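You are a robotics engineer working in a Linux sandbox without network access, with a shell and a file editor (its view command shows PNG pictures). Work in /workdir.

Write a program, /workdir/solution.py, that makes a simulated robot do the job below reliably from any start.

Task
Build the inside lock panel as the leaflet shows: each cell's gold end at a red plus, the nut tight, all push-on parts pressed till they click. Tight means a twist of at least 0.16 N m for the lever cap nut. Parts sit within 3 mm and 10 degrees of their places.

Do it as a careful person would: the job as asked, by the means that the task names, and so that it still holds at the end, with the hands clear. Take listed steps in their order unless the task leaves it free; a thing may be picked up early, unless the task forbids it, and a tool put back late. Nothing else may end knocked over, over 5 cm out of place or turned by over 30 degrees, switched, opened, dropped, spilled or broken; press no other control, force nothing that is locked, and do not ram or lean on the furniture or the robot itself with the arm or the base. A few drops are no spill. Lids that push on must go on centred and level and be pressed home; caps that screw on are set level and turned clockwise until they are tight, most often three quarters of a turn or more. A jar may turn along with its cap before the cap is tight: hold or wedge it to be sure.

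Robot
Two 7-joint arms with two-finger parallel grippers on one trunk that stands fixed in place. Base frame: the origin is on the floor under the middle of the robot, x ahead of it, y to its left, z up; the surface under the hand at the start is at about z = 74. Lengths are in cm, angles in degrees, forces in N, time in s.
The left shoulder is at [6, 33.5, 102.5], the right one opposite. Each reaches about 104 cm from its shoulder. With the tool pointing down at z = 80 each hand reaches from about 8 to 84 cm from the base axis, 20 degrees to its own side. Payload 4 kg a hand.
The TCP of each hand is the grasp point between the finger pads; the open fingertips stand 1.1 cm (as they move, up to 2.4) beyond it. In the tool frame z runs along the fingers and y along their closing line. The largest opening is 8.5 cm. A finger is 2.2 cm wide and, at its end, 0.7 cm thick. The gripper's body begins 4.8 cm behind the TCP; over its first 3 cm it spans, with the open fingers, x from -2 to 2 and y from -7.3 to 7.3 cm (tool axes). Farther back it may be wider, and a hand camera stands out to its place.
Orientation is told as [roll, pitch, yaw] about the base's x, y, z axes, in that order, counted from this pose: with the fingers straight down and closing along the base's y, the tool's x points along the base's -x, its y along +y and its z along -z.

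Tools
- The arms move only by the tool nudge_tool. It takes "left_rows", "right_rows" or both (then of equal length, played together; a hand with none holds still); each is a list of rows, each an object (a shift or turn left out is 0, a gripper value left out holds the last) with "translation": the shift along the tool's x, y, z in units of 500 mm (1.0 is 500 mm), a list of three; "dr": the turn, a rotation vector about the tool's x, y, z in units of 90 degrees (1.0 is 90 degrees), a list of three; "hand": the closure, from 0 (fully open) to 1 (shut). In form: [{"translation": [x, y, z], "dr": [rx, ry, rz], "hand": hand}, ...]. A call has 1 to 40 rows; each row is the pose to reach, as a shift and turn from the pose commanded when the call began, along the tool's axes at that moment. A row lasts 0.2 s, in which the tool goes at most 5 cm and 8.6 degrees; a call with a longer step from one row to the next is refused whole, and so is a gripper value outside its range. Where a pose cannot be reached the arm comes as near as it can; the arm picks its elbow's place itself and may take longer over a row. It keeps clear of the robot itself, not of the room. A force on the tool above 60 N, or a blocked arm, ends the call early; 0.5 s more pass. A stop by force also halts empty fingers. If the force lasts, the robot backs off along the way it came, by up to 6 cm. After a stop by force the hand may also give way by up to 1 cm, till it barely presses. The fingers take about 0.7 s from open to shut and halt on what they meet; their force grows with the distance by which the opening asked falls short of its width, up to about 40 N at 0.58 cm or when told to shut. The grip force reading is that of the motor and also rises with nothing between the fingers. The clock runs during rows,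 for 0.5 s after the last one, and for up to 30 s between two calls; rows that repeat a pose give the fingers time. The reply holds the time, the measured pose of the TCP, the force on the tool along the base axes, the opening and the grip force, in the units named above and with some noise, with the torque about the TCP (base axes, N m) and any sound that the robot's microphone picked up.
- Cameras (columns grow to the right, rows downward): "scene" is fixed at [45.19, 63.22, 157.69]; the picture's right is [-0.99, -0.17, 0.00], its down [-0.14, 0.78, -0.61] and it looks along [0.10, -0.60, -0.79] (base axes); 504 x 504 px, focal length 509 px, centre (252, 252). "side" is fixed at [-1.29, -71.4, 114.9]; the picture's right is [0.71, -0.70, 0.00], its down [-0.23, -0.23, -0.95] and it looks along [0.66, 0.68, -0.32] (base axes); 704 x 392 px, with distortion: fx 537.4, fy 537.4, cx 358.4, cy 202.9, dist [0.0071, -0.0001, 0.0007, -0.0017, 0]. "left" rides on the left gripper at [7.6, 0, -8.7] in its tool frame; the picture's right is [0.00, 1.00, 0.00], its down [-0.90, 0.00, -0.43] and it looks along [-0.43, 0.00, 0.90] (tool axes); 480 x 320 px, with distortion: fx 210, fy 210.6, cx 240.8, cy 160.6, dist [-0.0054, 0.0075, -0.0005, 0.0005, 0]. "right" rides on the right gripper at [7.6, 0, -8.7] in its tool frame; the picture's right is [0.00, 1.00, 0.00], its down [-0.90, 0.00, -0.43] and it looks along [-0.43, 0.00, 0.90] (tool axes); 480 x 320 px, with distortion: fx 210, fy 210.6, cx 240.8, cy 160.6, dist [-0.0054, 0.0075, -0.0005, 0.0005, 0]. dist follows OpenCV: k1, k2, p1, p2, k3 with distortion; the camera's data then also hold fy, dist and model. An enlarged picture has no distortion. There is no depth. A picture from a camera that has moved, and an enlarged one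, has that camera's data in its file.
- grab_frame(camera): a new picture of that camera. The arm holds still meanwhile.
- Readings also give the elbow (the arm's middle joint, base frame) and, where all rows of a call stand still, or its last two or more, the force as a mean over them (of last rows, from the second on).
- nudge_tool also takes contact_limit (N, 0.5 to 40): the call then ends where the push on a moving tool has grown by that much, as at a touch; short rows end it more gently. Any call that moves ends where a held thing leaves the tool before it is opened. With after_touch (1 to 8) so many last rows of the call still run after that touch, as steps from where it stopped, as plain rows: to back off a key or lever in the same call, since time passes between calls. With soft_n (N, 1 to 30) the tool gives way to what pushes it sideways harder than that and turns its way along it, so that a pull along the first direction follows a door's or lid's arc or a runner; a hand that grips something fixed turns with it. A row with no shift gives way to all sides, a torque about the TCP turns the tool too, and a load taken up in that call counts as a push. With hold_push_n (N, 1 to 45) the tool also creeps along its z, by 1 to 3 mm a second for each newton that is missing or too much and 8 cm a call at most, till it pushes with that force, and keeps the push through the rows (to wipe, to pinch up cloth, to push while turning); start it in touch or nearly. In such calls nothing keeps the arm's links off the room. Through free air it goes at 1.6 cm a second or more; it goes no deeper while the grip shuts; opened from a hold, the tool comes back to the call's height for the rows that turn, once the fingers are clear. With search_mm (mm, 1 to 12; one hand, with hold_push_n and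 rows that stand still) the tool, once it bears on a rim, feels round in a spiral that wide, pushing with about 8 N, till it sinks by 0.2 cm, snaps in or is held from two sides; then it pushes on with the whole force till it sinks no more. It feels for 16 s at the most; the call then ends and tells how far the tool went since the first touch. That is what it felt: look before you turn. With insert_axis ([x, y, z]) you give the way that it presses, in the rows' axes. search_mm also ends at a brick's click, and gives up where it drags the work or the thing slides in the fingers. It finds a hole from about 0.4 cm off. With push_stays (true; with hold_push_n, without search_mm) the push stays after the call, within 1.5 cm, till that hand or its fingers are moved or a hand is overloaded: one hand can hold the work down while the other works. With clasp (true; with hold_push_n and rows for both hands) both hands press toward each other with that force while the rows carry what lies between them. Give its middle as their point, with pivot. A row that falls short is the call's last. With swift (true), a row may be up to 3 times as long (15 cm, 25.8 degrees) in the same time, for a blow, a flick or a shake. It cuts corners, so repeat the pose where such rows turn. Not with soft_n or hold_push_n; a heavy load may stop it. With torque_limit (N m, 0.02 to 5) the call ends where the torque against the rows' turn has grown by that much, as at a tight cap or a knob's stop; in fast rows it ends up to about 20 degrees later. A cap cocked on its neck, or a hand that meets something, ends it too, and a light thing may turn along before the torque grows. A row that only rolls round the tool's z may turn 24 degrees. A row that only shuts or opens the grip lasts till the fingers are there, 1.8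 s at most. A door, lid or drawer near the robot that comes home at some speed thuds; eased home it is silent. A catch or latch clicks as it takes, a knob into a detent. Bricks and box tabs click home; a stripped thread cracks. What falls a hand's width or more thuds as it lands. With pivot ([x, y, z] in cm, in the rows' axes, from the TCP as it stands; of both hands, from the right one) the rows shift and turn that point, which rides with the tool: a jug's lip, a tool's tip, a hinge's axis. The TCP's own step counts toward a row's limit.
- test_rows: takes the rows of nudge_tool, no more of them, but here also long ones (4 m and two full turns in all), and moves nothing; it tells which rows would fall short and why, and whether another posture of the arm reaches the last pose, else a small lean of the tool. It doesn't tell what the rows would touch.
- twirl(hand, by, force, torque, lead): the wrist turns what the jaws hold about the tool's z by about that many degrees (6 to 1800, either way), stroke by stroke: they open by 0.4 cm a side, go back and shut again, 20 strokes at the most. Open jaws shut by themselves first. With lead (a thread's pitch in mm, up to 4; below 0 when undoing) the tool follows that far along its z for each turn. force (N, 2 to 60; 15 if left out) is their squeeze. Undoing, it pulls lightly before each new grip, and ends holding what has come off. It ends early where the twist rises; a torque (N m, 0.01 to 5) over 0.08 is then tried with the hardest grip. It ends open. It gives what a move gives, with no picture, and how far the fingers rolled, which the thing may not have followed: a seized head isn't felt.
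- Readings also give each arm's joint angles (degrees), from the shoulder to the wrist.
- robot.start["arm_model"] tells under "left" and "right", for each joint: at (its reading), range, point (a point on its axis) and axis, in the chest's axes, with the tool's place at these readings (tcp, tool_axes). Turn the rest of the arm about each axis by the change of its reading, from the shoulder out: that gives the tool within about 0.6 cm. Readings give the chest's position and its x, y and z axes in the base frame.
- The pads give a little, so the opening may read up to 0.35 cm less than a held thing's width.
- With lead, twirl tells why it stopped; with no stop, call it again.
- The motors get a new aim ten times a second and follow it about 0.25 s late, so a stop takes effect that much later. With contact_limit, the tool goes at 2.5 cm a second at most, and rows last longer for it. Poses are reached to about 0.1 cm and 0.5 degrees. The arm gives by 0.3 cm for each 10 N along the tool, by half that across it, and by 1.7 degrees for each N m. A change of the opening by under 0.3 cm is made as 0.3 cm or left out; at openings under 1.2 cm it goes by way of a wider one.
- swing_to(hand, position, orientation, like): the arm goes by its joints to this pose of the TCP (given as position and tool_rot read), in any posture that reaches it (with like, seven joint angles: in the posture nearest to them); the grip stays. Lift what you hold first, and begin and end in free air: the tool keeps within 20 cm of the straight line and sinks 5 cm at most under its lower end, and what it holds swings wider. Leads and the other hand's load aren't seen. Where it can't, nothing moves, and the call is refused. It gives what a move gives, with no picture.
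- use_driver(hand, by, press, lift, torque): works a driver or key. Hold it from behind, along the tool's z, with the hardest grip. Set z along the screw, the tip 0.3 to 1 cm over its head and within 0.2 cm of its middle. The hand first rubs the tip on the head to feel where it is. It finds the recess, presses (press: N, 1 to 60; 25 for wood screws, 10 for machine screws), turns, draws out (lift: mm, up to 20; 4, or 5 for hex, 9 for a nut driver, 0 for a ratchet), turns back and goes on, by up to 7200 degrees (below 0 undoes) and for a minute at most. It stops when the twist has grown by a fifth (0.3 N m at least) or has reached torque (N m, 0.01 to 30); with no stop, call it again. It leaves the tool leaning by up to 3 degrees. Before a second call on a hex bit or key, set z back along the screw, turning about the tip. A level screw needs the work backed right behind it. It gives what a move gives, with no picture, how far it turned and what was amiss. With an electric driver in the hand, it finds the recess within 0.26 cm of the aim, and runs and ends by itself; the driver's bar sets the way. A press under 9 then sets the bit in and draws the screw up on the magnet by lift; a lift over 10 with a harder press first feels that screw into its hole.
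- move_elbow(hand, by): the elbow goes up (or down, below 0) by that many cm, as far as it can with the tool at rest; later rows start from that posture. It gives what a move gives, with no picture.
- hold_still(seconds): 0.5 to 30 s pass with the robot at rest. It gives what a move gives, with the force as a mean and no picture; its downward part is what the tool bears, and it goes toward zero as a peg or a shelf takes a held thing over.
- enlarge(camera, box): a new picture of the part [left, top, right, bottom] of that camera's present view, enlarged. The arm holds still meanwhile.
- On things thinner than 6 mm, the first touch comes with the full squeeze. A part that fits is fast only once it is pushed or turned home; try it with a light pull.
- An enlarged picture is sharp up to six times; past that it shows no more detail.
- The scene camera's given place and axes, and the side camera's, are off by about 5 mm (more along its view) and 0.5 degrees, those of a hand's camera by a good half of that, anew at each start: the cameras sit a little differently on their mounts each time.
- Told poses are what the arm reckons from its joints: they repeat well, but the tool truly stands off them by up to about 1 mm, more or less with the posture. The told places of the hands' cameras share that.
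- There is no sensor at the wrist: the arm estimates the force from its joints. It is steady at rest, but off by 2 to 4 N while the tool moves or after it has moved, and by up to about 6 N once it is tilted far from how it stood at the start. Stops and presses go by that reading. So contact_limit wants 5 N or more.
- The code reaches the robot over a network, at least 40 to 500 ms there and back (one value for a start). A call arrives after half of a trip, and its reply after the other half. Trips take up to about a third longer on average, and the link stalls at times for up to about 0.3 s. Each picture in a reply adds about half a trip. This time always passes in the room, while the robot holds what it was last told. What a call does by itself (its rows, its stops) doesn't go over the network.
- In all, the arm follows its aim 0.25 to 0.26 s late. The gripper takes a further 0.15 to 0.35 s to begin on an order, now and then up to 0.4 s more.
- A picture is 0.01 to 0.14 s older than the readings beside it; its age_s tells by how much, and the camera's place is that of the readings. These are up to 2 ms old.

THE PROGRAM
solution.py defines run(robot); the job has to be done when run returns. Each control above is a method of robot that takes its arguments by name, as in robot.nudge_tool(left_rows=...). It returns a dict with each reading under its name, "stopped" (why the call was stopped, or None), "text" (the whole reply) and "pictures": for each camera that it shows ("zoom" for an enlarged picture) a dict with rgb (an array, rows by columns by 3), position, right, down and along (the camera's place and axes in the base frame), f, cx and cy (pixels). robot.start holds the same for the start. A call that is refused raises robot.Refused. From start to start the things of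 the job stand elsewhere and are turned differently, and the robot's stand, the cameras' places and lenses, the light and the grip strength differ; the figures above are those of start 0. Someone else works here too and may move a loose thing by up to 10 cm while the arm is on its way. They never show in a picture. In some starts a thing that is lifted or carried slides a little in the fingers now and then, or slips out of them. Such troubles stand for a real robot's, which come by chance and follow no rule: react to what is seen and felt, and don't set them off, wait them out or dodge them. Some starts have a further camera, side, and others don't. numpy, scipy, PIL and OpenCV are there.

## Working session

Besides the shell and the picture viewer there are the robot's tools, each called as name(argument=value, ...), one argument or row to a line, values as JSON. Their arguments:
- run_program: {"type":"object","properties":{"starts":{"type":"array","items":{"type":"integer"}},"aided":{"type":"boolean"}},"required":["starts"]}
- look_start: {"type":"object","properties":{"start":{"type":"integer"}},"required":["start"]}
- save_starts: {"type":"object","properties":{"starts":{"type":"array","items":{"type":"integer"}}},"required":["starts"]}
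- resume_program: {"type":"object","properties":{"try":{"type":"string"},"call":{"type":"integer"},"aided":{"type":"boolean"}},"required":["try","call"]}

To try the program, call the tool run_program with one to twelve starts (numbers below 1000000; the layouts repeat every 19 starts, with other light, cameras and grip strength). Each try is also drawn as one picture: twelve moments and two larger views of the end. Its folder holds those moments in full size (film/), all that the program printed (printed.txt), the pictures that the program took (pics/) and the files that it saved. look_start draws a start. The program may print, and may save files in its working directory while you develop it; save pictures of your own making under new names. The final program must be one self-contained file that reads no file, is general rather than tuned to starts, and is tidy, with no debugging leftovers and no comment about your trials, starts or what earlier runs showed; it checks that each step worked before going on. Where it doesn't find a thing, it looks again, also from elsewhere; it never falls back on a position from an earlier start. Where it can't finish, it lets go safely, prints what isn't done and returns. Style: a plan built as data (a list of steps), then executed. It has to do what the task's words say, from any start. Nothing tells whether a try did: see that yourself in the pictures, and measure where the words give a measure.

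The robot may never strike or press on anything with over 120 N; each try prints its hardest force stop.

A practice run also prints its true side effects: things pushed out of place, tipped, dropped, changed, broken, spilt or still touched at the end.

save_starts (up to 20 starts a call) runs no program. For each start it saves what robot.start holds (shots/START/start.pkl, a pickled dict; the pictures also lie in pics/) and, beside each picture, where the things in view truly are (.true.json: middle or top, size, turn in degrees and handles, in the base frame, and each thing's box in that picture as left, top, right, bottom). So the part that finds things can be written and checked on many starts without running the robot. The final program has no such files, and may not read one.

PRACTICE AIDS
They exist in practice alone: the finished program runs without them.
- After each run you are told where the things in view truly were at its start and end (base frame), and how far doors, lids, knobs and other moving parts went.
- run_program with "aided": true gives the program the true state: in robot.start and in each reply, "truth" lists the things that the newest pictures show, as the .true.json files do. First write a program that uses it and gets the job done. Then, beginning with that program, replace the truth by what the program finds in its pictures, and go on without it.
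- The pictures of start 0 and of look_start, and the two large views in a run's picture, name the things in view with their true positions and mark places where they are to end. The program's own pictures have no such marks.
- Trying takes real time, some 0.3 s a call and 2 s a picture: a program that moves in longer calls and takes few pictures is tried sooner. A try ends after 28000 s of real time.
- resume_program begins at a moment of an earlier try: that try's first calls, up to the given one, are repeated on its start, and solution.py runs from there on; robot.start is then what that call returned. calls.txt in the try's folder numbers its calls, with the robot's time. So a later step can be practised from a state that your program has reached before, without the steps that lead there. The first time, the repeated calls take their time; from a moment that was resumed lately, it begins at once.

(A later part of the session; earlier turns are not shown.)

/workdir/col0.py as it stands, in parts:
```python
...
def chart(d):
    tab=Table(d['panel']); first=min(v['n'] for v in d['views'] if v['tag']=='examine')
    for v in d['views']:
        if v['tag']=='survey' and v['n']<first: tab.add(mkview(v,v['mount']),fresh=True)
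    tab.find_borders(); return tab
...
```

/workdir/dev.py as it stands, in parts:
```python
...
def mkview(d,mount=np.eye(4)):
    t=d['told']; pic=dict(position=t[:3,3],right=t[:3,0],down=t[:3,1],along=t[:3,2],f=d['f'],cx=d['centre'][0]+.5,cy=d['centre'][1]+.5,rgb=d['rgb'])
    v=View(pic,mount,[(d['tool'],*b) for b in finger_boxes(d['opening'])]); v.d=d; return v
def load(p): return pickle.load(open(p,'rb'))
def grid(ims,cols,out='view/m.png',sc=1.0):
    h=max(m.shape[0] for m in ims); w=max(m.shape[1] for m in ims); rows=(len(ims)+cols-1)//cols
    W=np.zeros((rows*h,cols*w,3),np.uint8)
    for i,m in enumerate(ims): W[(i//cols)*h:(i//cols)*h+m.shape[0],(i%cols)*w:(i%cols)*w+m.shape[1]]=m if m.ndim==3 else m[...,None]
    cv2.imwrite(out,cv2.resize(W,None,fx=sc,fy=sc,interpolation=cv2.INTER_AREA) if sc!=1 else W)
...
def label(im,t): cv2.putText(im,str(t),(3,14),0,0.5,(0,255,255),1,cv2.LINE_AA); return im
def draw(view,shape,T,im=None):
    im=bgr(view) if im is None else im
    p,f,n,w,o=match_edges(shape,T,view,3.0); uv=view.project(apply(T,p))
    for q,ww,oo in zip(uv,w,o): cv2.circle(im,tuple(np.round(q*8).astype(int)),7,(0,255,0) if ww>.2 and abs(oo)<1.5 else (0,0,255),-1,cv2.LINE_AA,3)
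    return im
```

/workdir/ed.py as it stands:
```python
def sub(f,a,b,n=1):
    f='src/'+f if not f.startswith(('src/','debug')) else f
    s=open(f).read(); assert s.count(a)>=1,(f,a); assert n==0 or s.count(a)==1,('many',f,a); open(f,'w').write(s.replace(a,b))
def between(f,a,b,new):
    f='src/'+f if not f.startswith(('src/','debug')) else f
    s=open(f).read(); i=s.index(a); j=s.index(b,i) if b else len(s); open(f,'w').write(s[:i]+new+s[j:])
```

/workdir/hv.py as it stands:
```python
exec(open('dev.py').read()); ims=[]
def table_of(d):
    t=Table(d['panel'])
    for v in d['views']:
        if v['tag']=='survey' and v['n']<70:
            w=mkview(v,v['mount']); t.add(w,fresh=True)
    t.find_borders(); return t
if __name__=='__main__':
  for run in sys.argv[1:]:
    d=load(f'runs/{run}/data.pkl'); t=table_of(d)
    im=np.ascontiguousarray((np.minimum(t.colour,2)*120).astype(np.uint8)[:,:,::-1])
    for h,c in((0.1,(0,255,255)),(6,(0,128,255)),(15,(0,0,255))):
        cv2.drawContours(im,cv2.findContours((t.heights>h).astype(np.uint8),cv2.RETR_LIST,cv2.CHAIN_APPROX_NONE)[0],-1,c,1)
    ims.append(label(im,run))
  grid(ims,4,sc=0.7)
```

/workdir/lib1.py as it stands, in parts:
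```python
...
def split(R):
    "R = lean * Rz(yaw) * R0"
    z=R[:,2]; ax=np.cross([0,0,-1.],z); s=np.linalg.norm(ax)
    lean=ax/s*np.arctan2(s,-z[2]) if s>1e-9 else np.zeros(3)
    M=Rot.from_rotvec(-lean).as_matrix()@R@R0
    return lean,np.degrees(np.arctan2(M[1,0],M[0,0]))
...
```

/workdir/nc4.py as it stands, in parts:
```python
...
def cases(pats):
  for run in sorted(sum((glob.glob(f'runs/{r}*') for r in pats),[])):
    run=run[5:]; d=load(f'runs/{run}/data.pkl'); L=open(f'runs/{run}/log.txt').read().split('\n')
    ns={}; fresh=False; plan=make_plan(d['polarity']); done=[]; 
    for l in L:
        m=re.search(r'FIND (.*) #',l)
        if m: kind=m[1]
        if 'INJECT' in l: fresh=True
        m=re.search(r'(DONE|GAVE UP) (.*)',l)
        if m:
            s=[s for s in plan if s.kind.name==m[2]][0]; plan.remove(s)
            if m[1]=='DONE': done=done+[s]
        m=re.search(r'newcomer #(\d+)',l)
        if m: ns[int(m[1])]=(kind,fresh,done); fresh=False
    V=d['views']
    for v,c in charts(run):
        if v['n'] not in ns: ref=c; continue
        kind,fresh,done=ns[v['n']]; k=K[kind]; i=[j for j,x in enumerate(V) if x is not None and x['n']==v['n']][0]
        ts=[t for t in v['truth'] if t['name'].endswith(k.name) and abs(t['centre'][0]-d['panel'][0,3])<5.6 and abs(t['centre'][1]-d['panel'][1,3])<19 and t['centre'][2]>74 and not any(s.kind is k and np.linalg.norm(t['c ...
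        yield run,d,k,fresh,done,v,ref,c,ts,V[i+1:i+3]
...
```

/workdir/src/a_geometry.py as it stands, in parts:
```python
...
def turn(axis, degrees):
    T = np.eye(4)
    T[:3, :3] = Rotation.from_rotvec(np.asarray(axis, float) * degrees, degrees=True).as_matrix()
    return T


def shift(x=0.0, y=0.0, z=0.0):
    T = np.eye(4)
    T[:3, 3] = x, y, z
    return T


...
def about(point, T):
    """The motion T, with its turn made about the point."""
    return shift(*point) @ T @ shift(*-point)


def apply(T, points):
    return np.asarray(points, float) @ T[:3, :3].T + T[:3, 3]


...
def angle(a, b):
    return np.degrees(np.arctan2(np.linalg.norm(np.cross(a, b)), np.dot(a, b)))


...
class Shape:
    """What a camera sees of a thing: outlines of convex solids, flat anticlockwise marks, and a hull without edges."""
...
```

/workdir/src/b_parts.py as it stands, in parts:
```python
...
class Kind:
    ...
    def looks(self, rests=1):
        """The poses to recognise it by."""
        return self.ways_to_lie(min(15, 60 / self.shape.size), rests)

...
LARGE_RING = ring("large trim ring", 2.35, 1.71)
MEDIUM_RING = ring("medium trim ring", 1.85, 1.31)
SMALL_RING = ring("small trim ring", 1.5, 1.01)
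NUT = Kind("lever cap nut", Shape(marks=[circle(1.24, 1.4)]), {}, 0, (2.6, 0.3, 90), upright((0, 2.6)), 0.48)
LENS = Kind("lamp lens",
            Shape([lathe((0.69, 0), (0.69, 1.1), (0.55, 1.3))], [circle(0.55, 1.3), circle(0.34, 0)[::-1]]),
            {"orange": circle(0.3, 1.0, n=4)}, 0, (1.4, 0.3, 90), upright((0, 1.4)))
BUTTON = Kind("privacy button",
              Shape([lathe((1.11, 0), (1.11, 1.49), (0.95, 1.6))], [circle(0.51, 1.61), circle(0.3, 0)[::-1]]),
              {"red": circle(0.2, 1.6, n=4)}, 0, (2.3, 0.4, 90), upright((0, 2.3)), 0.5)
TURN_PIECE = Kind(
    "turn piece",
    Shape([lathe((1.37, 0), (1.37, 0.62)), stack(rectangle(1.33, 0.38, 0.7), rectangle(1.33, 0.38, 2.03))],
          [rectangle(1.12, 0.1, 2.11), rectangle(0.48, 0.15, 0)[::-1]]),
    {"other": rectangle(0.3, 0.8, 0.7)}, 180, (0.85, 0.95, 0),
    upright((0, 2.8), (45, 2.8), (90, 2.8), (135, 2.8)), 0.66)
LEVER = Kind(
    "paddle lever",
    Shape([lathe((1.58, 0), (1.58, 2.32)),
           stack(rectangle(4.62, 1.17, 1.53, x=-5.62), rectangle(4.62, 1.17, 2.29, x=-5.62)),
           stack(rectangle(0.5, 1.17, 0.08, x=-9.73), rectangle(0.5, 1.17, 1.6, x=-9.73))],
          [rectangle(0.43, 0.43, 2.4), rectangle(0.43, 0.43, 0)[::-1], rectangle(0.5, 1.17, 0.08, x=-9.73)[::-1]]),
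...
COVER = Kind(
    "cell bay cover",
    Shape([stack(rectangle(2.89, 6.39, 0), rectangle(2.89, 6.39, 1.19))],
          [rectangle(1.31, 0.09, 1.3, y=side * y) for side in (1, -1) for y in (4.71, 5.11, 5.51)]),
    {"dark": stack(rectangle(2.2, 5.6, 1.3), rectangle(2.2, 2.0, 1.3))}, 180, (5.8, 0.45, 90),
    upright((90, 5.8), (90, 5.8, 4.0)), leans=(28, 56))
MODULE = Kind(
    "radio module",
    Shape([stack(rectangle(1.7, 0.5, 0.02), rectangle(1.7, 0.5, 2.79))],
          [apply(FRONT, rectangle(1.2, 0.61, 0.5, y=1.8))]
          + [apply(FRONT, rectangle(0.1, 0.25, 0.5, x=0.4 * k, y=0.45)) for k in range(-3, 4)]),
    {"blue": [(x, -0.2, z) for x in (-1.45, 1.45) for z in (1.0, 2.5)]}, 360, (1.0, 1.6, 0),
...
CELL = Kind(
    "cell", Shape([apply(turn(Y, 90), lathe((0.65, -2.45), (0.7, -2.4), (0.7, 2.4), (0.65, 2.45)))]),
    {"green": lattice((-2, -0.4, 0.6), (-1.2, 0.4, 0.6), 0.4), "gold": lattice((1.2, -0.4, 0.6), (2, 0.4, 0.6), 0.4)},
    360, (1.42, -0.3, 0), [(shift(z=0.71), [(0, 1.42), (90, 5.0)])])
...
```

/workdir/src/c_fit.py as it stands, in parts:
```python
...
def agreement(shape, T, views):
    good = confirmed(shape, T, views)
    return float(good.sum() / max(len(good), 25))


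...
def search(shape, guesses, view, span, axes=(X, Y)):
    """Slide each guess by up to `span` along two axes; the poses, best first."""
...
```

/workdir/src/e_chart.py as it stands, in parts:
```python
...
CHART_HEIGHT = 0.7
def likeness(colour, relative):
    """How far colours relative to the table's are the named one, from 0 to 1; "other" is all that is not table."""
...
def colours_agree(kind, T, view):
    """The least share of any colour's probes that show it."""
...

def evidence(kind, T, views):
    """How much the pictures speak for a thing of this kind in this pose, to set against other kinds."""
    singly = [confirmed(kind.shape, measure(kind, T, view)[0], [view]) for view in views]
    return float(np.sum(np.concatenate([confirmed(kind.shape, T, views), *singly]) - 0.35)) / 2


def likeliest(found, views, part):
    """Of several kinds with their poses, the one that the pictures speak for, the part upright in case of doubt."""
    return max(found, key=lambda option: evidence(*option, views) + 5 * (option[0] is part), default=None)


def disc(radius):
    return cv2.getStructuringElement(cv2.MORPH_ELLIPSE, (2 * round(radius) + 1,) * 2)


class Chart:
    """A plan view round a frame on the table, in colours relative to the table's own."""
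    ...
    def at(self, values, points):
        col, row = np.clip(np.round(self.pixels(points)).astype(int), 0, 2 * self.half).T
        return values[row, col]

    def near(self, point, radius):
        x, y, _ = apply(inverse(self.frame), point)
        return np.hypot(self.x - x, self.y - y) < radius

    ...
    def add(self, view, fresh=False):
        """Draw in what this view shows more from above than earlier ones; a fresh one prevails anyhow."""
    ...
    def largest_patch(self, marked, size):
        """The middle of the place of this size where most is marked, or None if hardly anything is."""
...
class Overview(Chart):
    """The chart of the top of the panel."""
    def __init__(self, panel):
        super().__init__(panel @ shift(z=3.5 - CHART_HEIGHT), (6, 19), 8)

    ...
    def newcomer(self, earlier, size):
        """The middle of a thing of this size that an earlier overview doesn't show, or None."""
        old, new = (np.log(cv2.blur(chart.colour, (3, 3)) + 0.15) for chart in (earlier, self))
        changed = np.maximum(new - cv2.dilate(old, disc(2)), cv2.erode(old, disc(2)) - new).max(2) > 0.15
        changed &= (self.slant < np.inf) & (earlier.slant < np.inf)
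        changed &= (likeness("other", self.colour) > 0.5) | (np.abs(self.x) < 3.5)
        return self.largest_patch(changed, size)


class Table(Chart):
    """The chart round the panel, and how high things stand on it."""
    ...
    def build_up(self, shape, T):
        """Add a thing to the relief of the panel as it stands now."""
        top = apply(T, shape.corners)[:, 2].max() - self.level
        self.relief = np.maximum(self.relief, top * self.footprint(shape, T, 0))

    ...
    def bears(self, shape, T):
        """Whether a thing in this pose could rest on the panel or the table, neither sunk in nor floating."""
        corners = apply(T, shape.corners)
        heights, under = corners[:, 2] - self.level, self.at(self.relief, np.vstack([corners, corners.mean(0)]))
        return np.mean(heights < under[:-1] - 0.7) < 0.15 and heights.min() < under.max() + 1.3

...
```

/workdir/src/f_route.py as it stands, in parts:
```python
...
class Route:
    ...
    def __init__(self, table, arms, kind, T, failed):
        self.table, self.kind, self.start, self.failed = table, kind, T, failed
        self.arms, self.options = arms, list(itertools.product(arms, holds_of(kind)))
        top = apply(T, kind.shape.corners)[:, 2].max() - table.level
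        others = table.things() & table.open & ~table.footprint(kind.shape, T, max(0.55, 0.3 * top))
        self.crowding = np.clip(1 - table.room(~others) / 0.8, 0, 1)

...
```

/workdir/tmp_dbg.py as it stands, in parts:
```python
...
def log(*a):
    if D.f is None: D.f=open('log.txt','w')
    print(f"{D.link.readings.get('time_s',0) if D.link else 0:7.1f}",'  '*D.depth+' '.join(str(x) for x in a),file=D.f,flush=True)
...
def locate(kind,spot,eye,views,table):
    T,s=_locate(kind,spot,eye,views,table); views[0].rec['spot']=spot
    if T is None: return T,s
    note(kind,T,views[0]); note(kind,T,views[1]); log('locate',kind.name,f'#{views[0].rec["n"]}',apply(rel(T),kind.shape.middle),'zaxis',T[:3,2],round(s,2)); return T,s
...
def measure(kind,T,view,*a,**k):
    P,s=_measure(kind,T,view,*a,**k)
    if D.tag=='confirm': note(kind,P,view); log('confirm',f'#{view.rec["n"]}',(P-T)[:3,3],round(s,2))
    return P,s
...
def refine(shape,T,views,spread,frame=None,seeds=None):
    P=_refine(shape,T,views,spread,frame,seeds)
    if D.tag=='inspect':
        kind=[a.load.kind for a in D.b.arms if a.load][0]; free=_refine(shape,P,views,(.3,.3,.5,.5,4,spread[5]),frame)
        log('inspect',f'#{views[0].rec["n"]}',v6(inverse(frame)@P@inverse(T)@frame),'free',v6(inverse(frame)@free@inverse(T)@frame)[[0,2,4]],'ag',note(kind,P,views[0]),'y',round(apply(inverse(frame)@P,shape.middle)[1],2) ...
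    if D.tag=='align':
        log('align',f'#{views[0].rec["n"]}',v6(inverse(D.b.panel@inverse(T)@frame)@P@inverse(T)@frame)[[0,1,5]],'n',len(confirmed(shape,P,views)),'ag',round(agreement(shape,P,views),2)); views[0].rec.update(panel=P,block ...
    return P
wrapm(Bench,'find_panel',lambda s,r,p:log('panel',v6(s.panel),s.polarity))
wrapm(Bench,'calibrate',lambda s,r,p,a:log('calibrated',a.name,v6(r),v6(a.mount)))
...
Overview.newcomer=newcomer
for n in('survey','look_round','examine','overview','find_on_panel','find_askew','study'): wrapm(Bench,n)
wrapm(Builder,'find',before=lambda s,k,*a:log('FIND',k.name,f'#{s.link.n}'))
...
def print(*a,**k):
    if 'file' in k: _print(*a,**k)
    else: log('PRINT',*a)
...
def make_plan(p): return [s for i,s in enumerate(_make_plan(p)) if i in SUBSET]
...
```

```bash
cd /workdir && cat > la2.py <<'E'
exec(open('hv.py').read().split("if __name__")[0]); np.set_printoptions(precision=2,suppress=True,linewidth=200)
import re
PARTS=[NUT,LENS,BUTTON,TURN_PIECE,MODULE,LEVER,LARGE_RING,MEDIUM_RING,SMALL_RING,COVER,CELL]
# all recorded two-view studies, with truth
if not os.path.exists('la.pkl'):
  cs=[]
  for f in sorted(glob.glob('runs/0[34]*/data.pkl')):
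    d=load(f); V=d['views']; L=open(f.replace('data.pkl','log.txt')).read().split('\n')
    if not any('spot' in v for v in V): continue
    plan=make_plan(d['polarity']); done=[]; at={}
    for l in L:
        m=re.search(r'(DONE|GAVE UP) (.*?)( #\d+)?$',l)
        if m:
            s=[s for s in plan if s.kind.name==m[2]][0]; plan.remove(s)
            if m[1]=='DONE': done=done+[(s.kind.name,s.seat)]
        m=re.search(r'FIND (.*) #',l)
        if m: kind=m[1]
        m=re.search(r'locate .* #(\d+)',l)
        if m: at[int(m[1])]=kind,done
    for i,(a,b) in enumerate(zip(V,V[1:])):
        if 'spot' in a and a['n'] in at and a['truth']:
            kind,done=at[a['n']]; ts=[t for t in a['truth'] if t['name'].endswith(kind)]
            ts=[t for t in ts if np.hypot(*(t['centre']-a['spot'])[:2])<7 and not any(n==kind and np.linalg.norm(t['centre']-(d['panel']@s)[:3,3])<0.45 for n,s in done)]
            eye=mkview(V[i-1],V[i-1]['mount']).eye if V[i-1]['tag']=='overview' else a['spot']+30*Z
            cs.append(dict(run=f[5:-9],n=a['n'],kind=kind,done=done,a=a,b=b,eye=eye,panel=d['panel'],truth=min(ts,key=lambda t:np.hypot(*(t['centre']-a['spot'])[:2])) if ts else None))
  pickle.dump(cs,open('la.pkl','wb')); del d,V
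cs=load('la.pkl'); KN={p.name:p for p in PARTS}
def setup(c):
    t=Table(c['panel'])
    for n,s in c['done']: t.build_up(KN[n].shape,c['panel']@s)
    return KN[c['kind']],[mkview(x,x['mount']) for x in (c['a'],c['b'])],t
if __name__=='__main__':
  if len(sys.argv)==1:
    import collections; print(len(cs),collections.Counter((c['run'],c['kind']) for c in cs if c['truth']))
  else:
    for c in cs:
      if f"{c['run']}:{c['n']}" in sys.argv:
        part,views,t=setup(c); T,s=locate(part,c['a']['spot'],c['eye'],views,t); print(c['run'],c['n'],c['truth']['centre']-c['panel'][:3,3],c['truth']['tilt'],apply(T,part.shape.middle)-c['panel'][:3,3],round(angle(T[:3,2],Z)),round(s,2),'spot',c['a']['spot']-c['panel'][:3,3])
        ims+=[label(draw(v,part.shape,T),f"{c['run']} {c['n']}") for v in views]
    grid(ims,4,sc=0.8)
E
./py la2.py; ./py la2.py 040_start6:636 040_start6:767 040_start3:652 040_start3:775 040_start6:171 040_start6:301 040_start6:317 040_start6:527
```

```text
256 Counter({('035_start25', 'cell'): 16, ('035_start50', 'cell'): 16, ('040_start6', 'cell bay cover'): 11, ('034_start22', 'cell'): 10, ('033_start55', 'paddle lever'): 8, ('034_start40', 'radio module'): 8, ('034_start55', 'cell'): 8, ('035_start22', 'cell'): 8, ('035_start40', 'radio module'): 8, ('038_start114', 'small trim ring'): 8, ('033_start55', 'lamp lens'): 6, ('040_start6', 'large trim ring'): 6, ('034_start25', 'cell'): 5, ('040_start3', 'medium trim ring'): 5, ('033_start50', 'medium trim ring'): 4, ('034_start22', 'radio module'): 4, ('034_start45', 'cell'): 4, ('034_start55', 'radio module'): 4, ('040_start6', 'paddle lever'): 4, ('034_start50', 'cell bay cover'): 3, ('036_start24', 'privacy button'): 3, ('040_start3', 'cell bay cover'): 3, ('033_start45', 'large trim ring'): 2, ('033_start45',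 'paddle lever'): 2, ('033_start50', 'large trim ring'): 2, ('033_start55', 'large trim ring'): 2, ('033_start55', 'small trim ring'): 2, ('033_start55', 'lever cap nut'): 2, ('035_start40', 'cell'): 2, ('035_start45', 'cell'): 2, ('035_start45', 'cell bay cover'): 2, ('035_start50', 'radio module'): 2, ('035_start55', 'cell'): 2, ('036_start21', 'cell'): 2, ('036_start33', 'cell'): 2, ('039_start10', 'paddle lever'): 2, ('039_start12', 'cell bay cover'): 2, ('040_start6', 'medium trim ring'): 2, ('033_start40', 'large trim ring'): 1, ('033_start40', 'medium trim ring'): 1, ('033_start40', 'small trim ring'): 1, ('033_start40', 'lamp lens'): 1, ('033_start40', 'turn piece'): 1, ('033_start40', 'lever cap nut'): 1, ('033_start45', 'medium trim ring'): 1, ('033_start45', 'small trim ring'): 1, ('033_start45', 'lamp lens'): 1, ('033_start50', 'small trim ring'): 1, ('033_start50', 'lamp lens'): 1, ('033_start50', 'lever cap nut'): 1, ('033_start55', 'medium trim ring'): 1, ('033_start55', 'privacy button'): 1, ('033_start55', 'turn piece'): 1, ('034_start22', 'cell bay cover'): 1, ('034_start25', 'radio module'): 1, ('034_start25', 'cell bay cover'): 1, ('034_start40', 'cell'): 1, ('034_start40', 'cell bay cover'): 1, ('034_start45', 'radio module'): 1, ('034_start45', 'cell bay cover'): 1, ('034_start50', 'radio module'): 1, ('034_start55', 'cell bay cover'): 1, ('035_start22', 'radio module'): 1, ('035_start22', 'cell bay cover'): 1, ('035_start25', 'radio module'): 1, ('035_start25', 'cell bay cover'): 1, ('035_start40', 'cell bay cover'): 1, ('035_start45', 'radio module'): 1, ('035_start50', 'cell bay cover'): 1, ('035_start55', 'radio module'): 1, ('035_start55', 'cell bay cover'): 1, ('036_start21', 'small trim ring'): 1, ('036_start21', 'lamp lens'): 1, ('036_start21',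 'privacy button'): 1, ('036_start21', 'turn piece'): 1, ('036_start24', 'cell'): 1, ('036_start24', 'small trim ring'): 1, ('036_start27', 'cell'): 1, ('036_start27', 'small trim ring'): 1, ('036_start27', 'lamp lens'): 1, ('036_start27', 'privacy button'): 1, ('036_start33', 'small trim ring'): 1, ('036_start33', 'lamp lens'): 1, ('036_start33', 'privacy button'): 1, ('038_start114', 'cell bay cover'): 1, ('039_start10', 'cell'): 1, ('039_start10', 'medium trim ring'): 1, ('039_start10', 'small trim ring'): 1, ('039_start11', 'cell'): 1, ('039_start11', 'medium trim ring'): 1, ('039_start11', 'small trim ring'): 1, ('039_start12', 'cell'): 1, ('039_start12', 'large trim ring'): 1, ('039_start12', 'privacy button'): 1, ('040_start6', 'small trim ring'): 1})
040_start3 652 [ -5.77 -10.28   1.41] 35 [ -5.75 -10.29   1.7 ] 60 0.58 spot [-4.78 -9.41  3.5 ]
040_start3 775 [ -5.77 -10.28   1.41] 35 [ -5.86 -10.25   1.84] 33 0.54 spot [ -6.4  -10.42   2.  ]
040_start6 171 [  5.24 -11.73   3.48] 24 [  0.52 -10.07   5.23] 1 0.44 spot [  2.15 -11.33   3.51]
040_start6 301 [  5.84 -11.73   3.28] 22 [  6.26 -11.82   3.66] 31 0.65 spot [  8.73 -12.64   2.  ]
040_start6 317 [  5.84 -11.73   3.28] 22 [  6.6  -11.94   3.59] 31 0.57 spot [  8.73 -12.98   2.  ]
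040_start6 527 [  6.64 -11.63   3.08] 20 [  7.26 -11.82   3.47] 29 0.61 spot [  9.2  -12.37   2.  ]
040_start6 636 [5.44 8.77 1.88] 39 [5.47 8.44 2.2 ] 24 0.46 spot [4.81 7.46 3.5 ]
040_start6 767 [5.44 8.77 1.88] 39 [5.75 8.64 2.01] 37 0.8 spot [6.47 8.14 2.  ]
```

View /workdir/view/m.png

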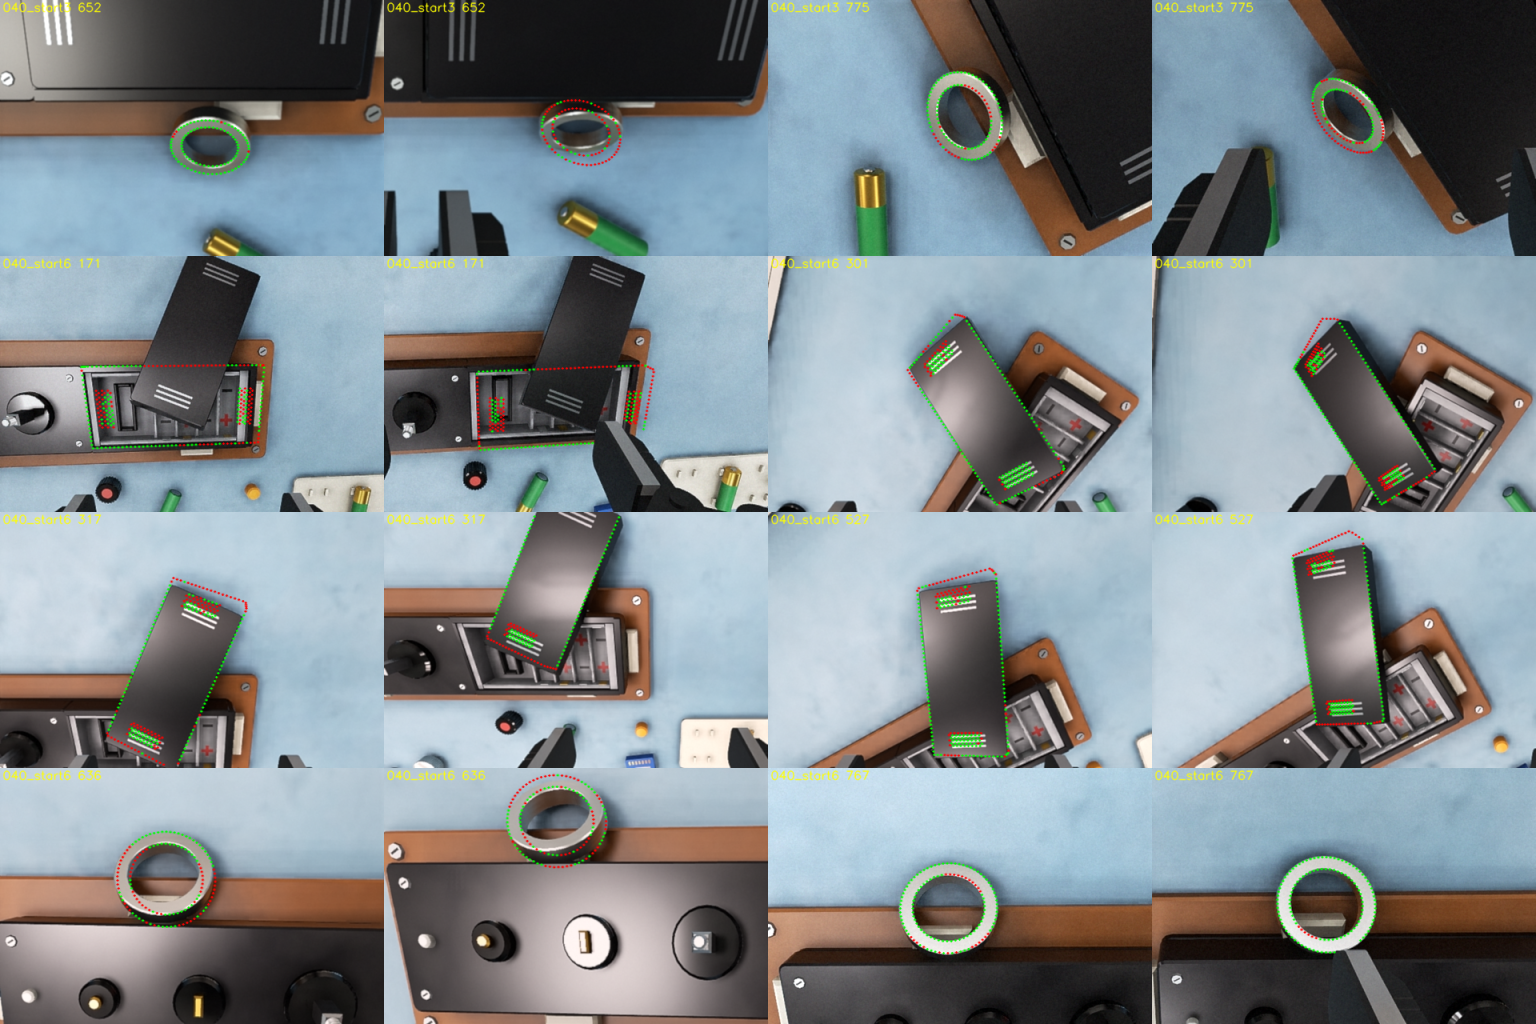

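```bash
cd /workdir && cat > la3.py <<'E'
exec(open('la2.py').read().split("if __name__")[0])
import collections, multiprocessing as mp
cv2.setNumThreads(1)
seen=collections.Counter(); sel=[]
for c in cs:
    t=c['truth']
    if not t: continue
    key=(c['run'],c['kind'],*np.round(t['centre']/1.0)); seen[key]+=1
    if seen[key]<=(4 if c['run']>'040' else 1): sel.append(c)
tag=sys.argv[1]; words=sys.argv[2:]
sel=[c for c in sel if not words or any(c['kind'].endswith(w) for w in words)]
if os.path.exists(f'var_{tag}.py'): exec(open(f'var_{tag}.py').read())
def one(i):
    c=sel[i]; part,views,t=setup(c); t0=time.process_time()
    res=[(k,*locate(k,c['a']['spot'],c['eye'],views,t)) for k in [part]+part.fallen]
    best=likeliest([(k,T) for k,T,s in res if s>0.4],views,part); tr=c['truth']
    if not best: return (c['run'],c['n'],c['kind'],tr['tilt'],None,None,None,0,time.process_time()-t0,None)
    k,T=best; sh=k.shape if k.shape.solids+k.shape.hull else Shape([np.vstack([k.shape.corners,k.shape.corners*(1,1,0)])])
    tilt=angle(T[:3,2],Z); dt=min(abs(tilt-tr['tilt']),abs(180-tilt-tr['tilt'])) if 'ring' in k.name or part is MODULE else abs(tilt-tr['tilt'])
    return (c['run'],c['n'],c['kind'],tr['tilt'],k.name[len(part.name):],(apply(T,sh.middle)-tr['centre']).round(2),round(dt),round(agreement(k.shape,T,views),2),time.process_time()-t0,T)
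if __name__=='__main__':
    with mp.Pool(2) as p: R=p.map(one,range(len(sel)),1)
    pickle.dump(R,open(f'la_{tag}.pkl','wb')); tot=collections.defaultdict(list)
    for r in R:
        ok=r[5] is not None and np.linalg.norm(r[5])<0.45 and (r[6]<8 or r[2] in('cell','radio module')); tot[r[2].split()[-1]].append((ok,r[8]))
        if not ok: print(*r[:8])
    print({k:f'{sum(o for o,_ in v)}/{len(v)} {np.mean([t for _,t in v]):.0f}s' for k,v in tot.items()})
E
OMP_NUM_THREADS=1 OPENBLAS_NUM_THREADS=1 timeout 570 ./py la3.py base ring cover
```

```text
Traceback (most recent call last):
  File "/workdir/la3.py", line 1, in <module>
    exec(open('la2.py').read().split("if __name__")[0])
    ~~~~^^^^^^^^^^^^^^^^^^^^^^^^^^^^^^^^^^^^^^^^^^^^^^^
  File "<string>", line 1
    exec(open('hv.py').read().split("
                                    ^
SyntaxError: unterminated string literal (detected at line 1)
```

```bash
cd /workdir && sed -i '1s/.*/from la2 import */' la3.py && OMP_NUM_THREADS=1 OPENBLAS_NUM_THREADS=1 timeout 570 ./py la3.py base ring cover
```

```text
Traceback (most recent call last):
  File "/workdir/la3.py", line 8, in <module>
    key=(c['run'],c['kind'],*np.round(t['centre']/1.0)); seen[key]+=1
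                                      ~~~~~~~~~~~^~~~
TypeError: unsupported operand type(s) for /: 'list' and 'float'
```

```bash
cd /workdir && sed -i "s|np.round(t\['centre'\]/1.0)|np.round(t['centre'])|" la3.py && OMP_NUM_THREADS=1 OPENBLAS_NUM_THREADS=1 timeout 570 ./py la3.py base ring cover
```

```text
033_start55 241 small trim ring 29  [-0.07  0.04 -0.17] 8 0.61
034_start45 815 cell bay cover 39  [-0.53 -0.09  0.32] 13 0.64
035_start45 534 cell bay cover 39  [-0.52 -0.01  0.5 ] 13 0.61
038_start114 533 small trim ring 90  on its edge [-0.14 -0.5  -0.07] 0 0.55
039_start12 848 cell bay cover 24  [-4.95  1.89  0.  ] 20 0.44
040_start3 652 medium trim ring 35  [-0.32  0.01  0.09] 25 0.58
040_start3 727 medium trim ring 35  [-0.37  0.   -0.17] 24 0.59
040_start3 748 medium trim ring 35  [-0.21  0.02  0.65] 27 0.54
040_start3 763 medium trim ring 35  [-0.3   0.02  0.43] 26 0.6
040_start6 171 cell bay cover 24  [-4.72  1.66  1.75] 23 0.44
040_start6 246 cell bay cover 24  [-5.16  1.05 -0.58] 20 0.48
040_start6 266 cell bay cover 23  [-4.91  1.54  0.06] 22 0.52
040_start6 286 cell bay cover 23  [-5.35  1.57 -0.03] 21 0.46
040_start6 301 cell bay cover 22  [ 0.42 -0.09  0.37] 9 0.65
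040_start6 317 cell bay cover 22  [ 0.76 -0.21  0.31] 9 0.57
040_start6 527 cell bay cover 20  [ 0.62 -0.19  0.39] 9 0.61
040_start6 636 large trim ring 39  [-0.13 -0.28 -0.05] 15 0.46
040_start6 712 large trim ring 39  [-0.07 -0.15 -0.28] 15 0.45
040_start6 728 large trim ring 39  [-0.09 -0.31  0.39] 14 0.46
040_start6 743 large trim ring 39  on its edge [-1.27  1.01  1.44] 49 0.45
{'ring': '23/33 11s', 'cover': '16/26 22s'}
```

```bash
cd /workdir && cat > var_a.py <<'E'
def locate(kind, spot, eye, views, table):
    shape, (first, second) = kind.shape, views

    def credit(T):
        return table.bears(shape, T) * math.prod(0.2 + colours_agree(kind, T, view) for view in views)

    def deepen(T, span=2.5):
        T, _ = measure(kind, T, first, 0.3)
        sight = first.eye - apply(T, shape.middle)
        depths = [shift(*sight * rise / sight[2]) @ T for rise in np.arange(-span, span + 0.1, 0.12)]
        T = max(depths, key=lambda T: agreement(shape, T, [second]) * credit(T))
        for _ in range(2):
            T = refine(shape, T, views, (0.5, 0.5, 0.6, 10, 10, 6 if kind.period else 0),
                       shift(*apply(T, shape.middle)))
        return T

    def worth(T):
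        return credit(T) * evidence(kind, T, views)

    def rock(T):
        for step in (14, 9, 6):
            rocked = [about(apply(T, shape.middle), turn(axis, step)) @ T for axis in (X, Y, -X, -Y)]
            T = max([T] + [deepen(P, 0.96) for P in rocked], key=worth)
        return T

    places = [shift(*spot + rise * (eye - spot) / (eye - spot)[2]) for rise in (-2, -0.7, 0.6, 2)]
    options = []
    for slope in (0, *kind.leans):
        leans = [turn(turn(Z, yaw)[:3, 0], slope) for yaw in range(0, 360 if slope else 1, 60 if kind.period else 30)]
        guesses = [place @ lean @ T for place in places for lean in leans for T in kind.looks(None)]
        T = max(map(deepen, search(shape, guesses, first, 0.6 if kind is CELL else max(2, 0.35 * shape.size))[:16]), key=worth)
        options.append(rock(T) if slope else T)
    T = max(options, key=lambda T: worth(T) * (1 if T is options[0] else 0.85))
    return T, (credit(T) > 0.2) * agreement(shape, T, views)
E
OMP_NUM_THREADS=1 OPENBLAS_NUM_THREADS=1 timeout 1500 ./py la3.py a ring cover
```

```text
Still running in the background as job /tmp/bash_jobs.1000/7bd7ff708187 (pid 12441).
```

```bash
cat /tmp/bash_jobs.1000/7bd7ff708187/stdout /tmp/bash_jobs.1000/7bd7ff708187/stderr
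```

```text
033_start55 241 small trim ring 29  [-0.07  0.04 -0.17] 8 0.61
034_start45 815 cell bay cover 39  [5.53 4.12 1.06] 35 0.42
035_start45 534 cell bay cover 39  [4.96 3.71 0.8 ] 31 0.49
040_start3 245 cell bay cover 29  [ 4.53 -1.3   0.15] 29 0.42
040_start6 266 cell bay cover 23  [-4.91  1.54  0.06] 22 0.52
040_start6 286 cell bay cover 23  [-5.16  1.55  0.07] 22 0.54
{'ring': '32/33 16s', 'cover': '21/26 28s'}
```

```bash
cd /workdir && cat nc.py | head -20; cat > nc7.py <<'E'
from la2 import *
def ov(v,panel,half):
    c=Overview(panel); Chart.__init__(c,panel@shift(z=3.5-CHART_HEIGHT),(half,19),8); c.add(mkview(v,v['mount'])); return c
def newcomer(self,earlier,size):
    old, new = (np.log(cv2.blur(chart.colour, (3, 3)) + 0.15) for chart in (earlier, self))
    changed = np.maximum(new - cv2.dilate(old, disc(2)), cv2.erode(old, disc(2)) - new).max(2) > 0.15
    changed &= (self.slant < np.inf) & (earlier.slant < np.inf)
    changed &= (likeness("other", self.colour) > 0.5) | (np.abs(self.x) < 3.5)
    spot=self.largest_patch(changed&(np.abs(self.x)<6),size)
    return self.largest_patch(changed&self.near(spot,0.8*size),size),changed
runs={}; last=None
for c in cs:
    if c['truth'] and c['kind'] in('cell bay cover','paddle lever') and c['a']['tag']!='x':
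        if last!=c['run']: d=load(f"runs/{c['run']}/data.pkl"); last=c['run']; O=[v for v in d['views'] if v['tag']=='overview']; L=open(f"runs/{last}/log.txt").read(); ns={int(n) for n in re.findall(r'newcomer #(\d+)',L)}
        now=[v for v in O if c['n']-6<=v['n']<c['n'] and v['n'] in ns]; ref=[v for v in O if v['n']<c['n'] and v['n'] not in ns]
        if not now or not ref: continue
        t=np.array(c['truth']['centre']); eye=mkview(now[-1],now[-1]['mount']).eye; size=KN[c['kind']].shape.size; out=[]
        for half in(6,12):
            A,B=ov(ref[-1],d['panel'],half),ov(now[-1],d['panel'],half)
            try: s,ch=newcomer(B,A,size)
            except Exception as e: continue
            p=eye+(t-eye)*(s[2]-eye[2])/(t[2]-eye[2]); out.append(round(float(np.linalg.norm((s-p)[:2])),1))
        print(c['run'][2:],c['n'],c['kind'][-5:],out,end='; ')
E
./py nc7.py
```

```text
from dev import *
def charts(run):
    d=load(f'runs/{run}/data.pkl'); out=[]
    for v in d['views']:
        if v['tag']=='overview':
            c=Chart(d['panel']@shift(z=3.5-CHART_HEIGHT),(5,17),8); c.add(mkview(v,v['mount'])); out.append((v,c))
    return out
if __name__=='__main__':
    ims=[]
    for arg in sys.argv[1:]:
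        run,sel=arg.split(':'); lo,hi=map(int,sel.split('-'))
        for v,c in charts(run):
            if lo<=v['n']<=hi: ims.append(label(np.ascontiguousarray((np.minimum(c.colour,2)*127).astype(np.uint8)[:,:,::-1]),v['n']))
    grid(ims,12,sc=1.3)
3_start45 666 lever [2.4, 0.5]; 3_start45 732 lever [2.3, 0.4]; 3_start55 856 lever [1.1, 0.2]; 3_start55 862 lever [1.1, 0.3]; 3_start55 868 lever [1.1, 0.3]; 3_start55 874 lever [1.1, 0.3]; 3_start55 880 lever [1.1, 0.3]; 3_start55 886 lever [1.1, 0.2]; 3_start55 892 lever [1.1, 0.3]; 3_start55 898 lever [1.1, 0.3]; 4_start22 831 cover [0.6, 0.6]; 4_start25 686 cover [0.2, 0.2]; 4_start40 665 cover [0.0, 0.0]; 4_start45 815 cover [0.6, 0.6]; 4_start50 567 cover [0.8, 0.8]; 4_start50 627 cover [0.3, 0.3]; 4_start50 646 cover [0.3, 0.3]; 4_start55 984 cover [1.0, 1.0]; 5_start22 728 cover [0.9, 0.9]; 5_start25 682 cover [0.7, 0.7]; 5_start40 652 cover [0.0, 0.0]; 5_start45 534 cover [0.4, 0.2]; 5_start45 600 cover [0.4, 0.2]; 5_start50 789 cover [2.1, 0.8]; 5_start55 655 cover [0.2, 0.2]; 8_start114 394 cover [0.4, 0.4]; 9_start10 1572 lever [0.8, 0.4]; 9_start10 1658 lever [1.2, 0.7]; 9_start12 746 cover [2.2, 0.7]; 9_start12 848 cover [2.9, 0.4]; 0_start3 164 cover [2.2, 0.6]; 0_start3 245 cover [2.2, 0.2]; 0_start3 350 cover [2.1, 0.6]; 0_start6 171 cover [3.1, 0.7]; 0_start6 246 cover [3.1, 0.7]; 0_start6 266 cover [3.2, 0.8]; 0_start6 286 cover [3.3, 0.7]; 0_start6 390 cover [3.3, 0.6]; 0_start6 470 cover [3.3, 0.6]; 0_start6 490 cover [3.3, 0.6]; 0_start6 510 cover [3.4, 0.7]; 0_start6 1511 lever [1.8, 0.4]; 0_start6 1589 lever [1.9, 0.5]; 0_start6 1609 lever [2.0, 0.6]; 0_start6 1630 lever [1.9, 0.5]; 
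```

```bash
cd /workdir && cp -r src src_bak_040 && ./py - <<'E'
from ed import *
sub('e_chart.py','(6, 19), 8)','(12, 19), 8)')
sub('e_chart.py','''        return self.largest_patch(changed, size)
''','''        spot = self.largest_patch(changed & (np.abs(self.x) < 6), size)
        return None if spot is None else self.largest_patch(changed & self.near(spot, 0.8 * size), size)
''')
between('e_chart.py','def locate(','def evidence(','''def locate(kind, spot, eye, views, table):
    """The pose of a thing that may lean, seen at a spot from an eye, and how well two more views confirm it."""
    shape, (first, second) = kind.shape, views

    def credit(T):
        return table.bears(shape, T) * math.prod(0.2 + colours_agree(kind, T, view) for view in views)

    def worth(T):
        return credit(T) * evidence(kind, T, views)

    def deepen(T, span=2.52):
        T, _ = measure(kind, T, first, 0.3)
        sight = first.eye - apply(T, shape.middle)
        depths = [shift(*sight * rise / sight[2]) @ T for rise in np.arange(-span, span + 0.1, 0.12)]
        T = max(depths, key=lambda T: agreement(shape, T, [second]) * credit(T))
        for _ in range(2):
            T = refine(shape, T, views, (0.5, 0.5, 0.6, 10, 10, 6 if kind.period else 0),
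                       shift(*apply(T, shape.middle)))
        return T

    def best_at(slope):
        places = [shift(*spot + rise * (eye - spot) / (eye - spot)[2]) for rise in (-2, -0.7, 0.6, 2)]
        leans = [turn(turn(Z, yaw)[:3, 0], slope) for yaw in range(0, 360 if slope else 1, 60 if kind.period else 30)]
        guesses = [place @ lean @ T for place in places for lean in leans for T in kind.looks(None)]
        T = max(map(deepen, search(shape, guesses, first, 0.6 if kind is CELL else 2.0)[:16]), key=worth)
        for step in (14, 9, 6) if slope else ():
            rocked = [about(apply(T, shape.middle), turn(axis, step)) @ T for axis in (X, Y, -X, -Y)]
            T = max([T] + [deepen(P, 0.96) for P in rocked], key=worth)
        return (0.85 if slope else 1.0) * worth(T), T

    _, T = max(map(best_at, (0, *kind.leans)), key=lambda option: option[0])
    return T, (credit(T) > 0.2) * agreement(shape, T, views)


''')
E
cat > nc8.py <<'E'
from la2 import *
def ov(v,panel):
    c=Overview(panel); c.add(mkview(v,v['mount'])); return c
last=None
for c in cs:
    if last!=c['run']: d=load(f"runs/{c['run']}/data.pkl"); last=c['run']; O=[v for v in d['views'] if v['tag']=='overview']; L=open(f"runs/{last}/log.txt").read(); ns={int(n) for n in re.findall(r'newcomer #(\d+)',L)}
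    now=[v for v in O if c['n']-6<=v['n']<c['n'] and v['n'] in ns]; ref=[v for v in O if v['n']<c['n'] and v['n'] not in ns]
    if not now or not ref: continue
    s=ov(now[-1],d['panel']).newcomer(ov(ref[-1],d['panel']),KN[c['kind']].shape.size)
    if s is None: print('none',c['run'],c['n'],c['kind'],bool(c['truth']))
    else: c['a']['spot']=s
pickle.dump(cs,open('la.pkl','wb'))
E
./py nc8.py; cat > var_old.py <<'E'
_s=open('src_bak_040/e_chart.py').read(); exec(_s[_s.index('def locate('):_s.index('def evidence(')])
E
(OMP_NUM_THREADS=1 OPENBLAS_NUM_THREADS=1 ./py la3.py new > la_new.txt 2>&1; OMP_NUM_THREADS=1 OPENBLAS_NUM_THREADS=1 ./py la3.py old cell module lens button piece nut lever > la_old.txt 2>&1; cat la_new.txt; echo; cat la_old.txt)
```

```text
none 033_start40 666 paddle lever False
none 033_start40 730 paddle lever False
none 033_start40 771 paddle lever False
none 033_start40 793 paddle lever False
none 033_start40 811 paddle lever False
none 033_start40 824 paddle lever False
none 033_start40 842 paddle lever False
none 033_start45 498 turn piece False
none 033_start45 532 turn piece False
none 033_start45 601 turn piece False
none 033_start45 616 turn piece False
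none 033_start50 994 paddle lever False
Still running in the background as job /tmp/bash_jobs.1000/39d8f945e0b4 (pid 12519).
```

```bash
cd /workdir; cat la_new.txt; echo; cat la_old.txt
```

```text
033_start45 666 paddle lever 90 None None None 0
033_start55 241 small trim ring 29  [-0.07  0.04 -0.17] 8 0.61
033_start55 934 lever cap nut 1  [-0.2   0.16  0.19] 22 0.69
034_start22 650 cell 48  [ 0.13 -0.33  0.38] 5 0.58
034_start25 116 radio module 1  [-0.57  0.06 -0.55] 2 0.56
034_start25 479 cell 69  [ 0.12 -0.07  0.58] 33 0.61
034_start45 511 cell 47  [-0.05  0.36  0.82] 46 0.62
034_start50 138 radio module 3  [-0.07  0.02 -0.56] 4 0.67
034_start55 700 cell 51  [-0.37  0.23 -0.19] 29 0.6
035_start25 510 cell 24  [0.08 0.09 0.86] 24 0.68
035_start55 495 cell 50  [ 0.2  -0.14  1.17] 30 0.76
036_start33 443 lamp lens 90  [-0.02  0.13  0.05] 56 0.6
039_start10 1001 small trim ring 180  on its edge [-0.1  -0.06 -0.38] 8 0.83
{'ring': '31/33 16s', 'lens': '7/8 17s', 'piece': '3/3 39s', 'nut': '2/3 15s', 'lever': '7/8 31s', 'button': '6/6 18s', 'module': '11/13 31s', 'cell': '21/27 9s', 'cover': '26/26 27s'}

033_start45 666 paddle lever 90  [-0.11  0.19 -0.16] 63 0.42
033_start55 934 lever cap nut 1  [-0.14  0.08  0.15] 9 0.65
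034_start25 116 radio module 1  [-0.53  0.07 -0.41] 2 0.5
034_start25 479 cell 69  [-0.23 -0.22 -0.98] 68 0.54
034_start45 511 cell 47  [-0.05  0.36  0.82] 46 0.64
035_start25 510 cell 24  [0.11 0.02 0.87] 22 0.58
035_start50 328 cell 70  [-0.2  -0.39  0.22] 70 0.5
035_start50 614 cell 5  [0.29 0.3  1.26] 1 0.64
035_start55 495 cell 50  [0.17 0.15 1.07] 46 0.71
039_start10 1572 paddle lever 17  [-0.51  0.05 -0.43] 6 0.53
039_start10 1658 paddle lever 17  [ 0.01 -0.08  0.52] 4 0.52
040_start6 1589 paddle lever 21  [-0.1  -0.13 -0.77] 3 0.5
040_start6 1609 paddle lever 21  [-0.12 -0.14 -0.82] 2 0.52
040_start6 1630 paddle lever 21  [-0.13 -0.1  -0.82] 3 0.52
{'lens': '8/8 13s', 'piece': '3/3 32s', 'nut': '2/3 11s', 'lever': '2/8 27s', 'button': '6/6 13s', 'module': '12/13 24s', 'cell': '21/27 7s'}
```

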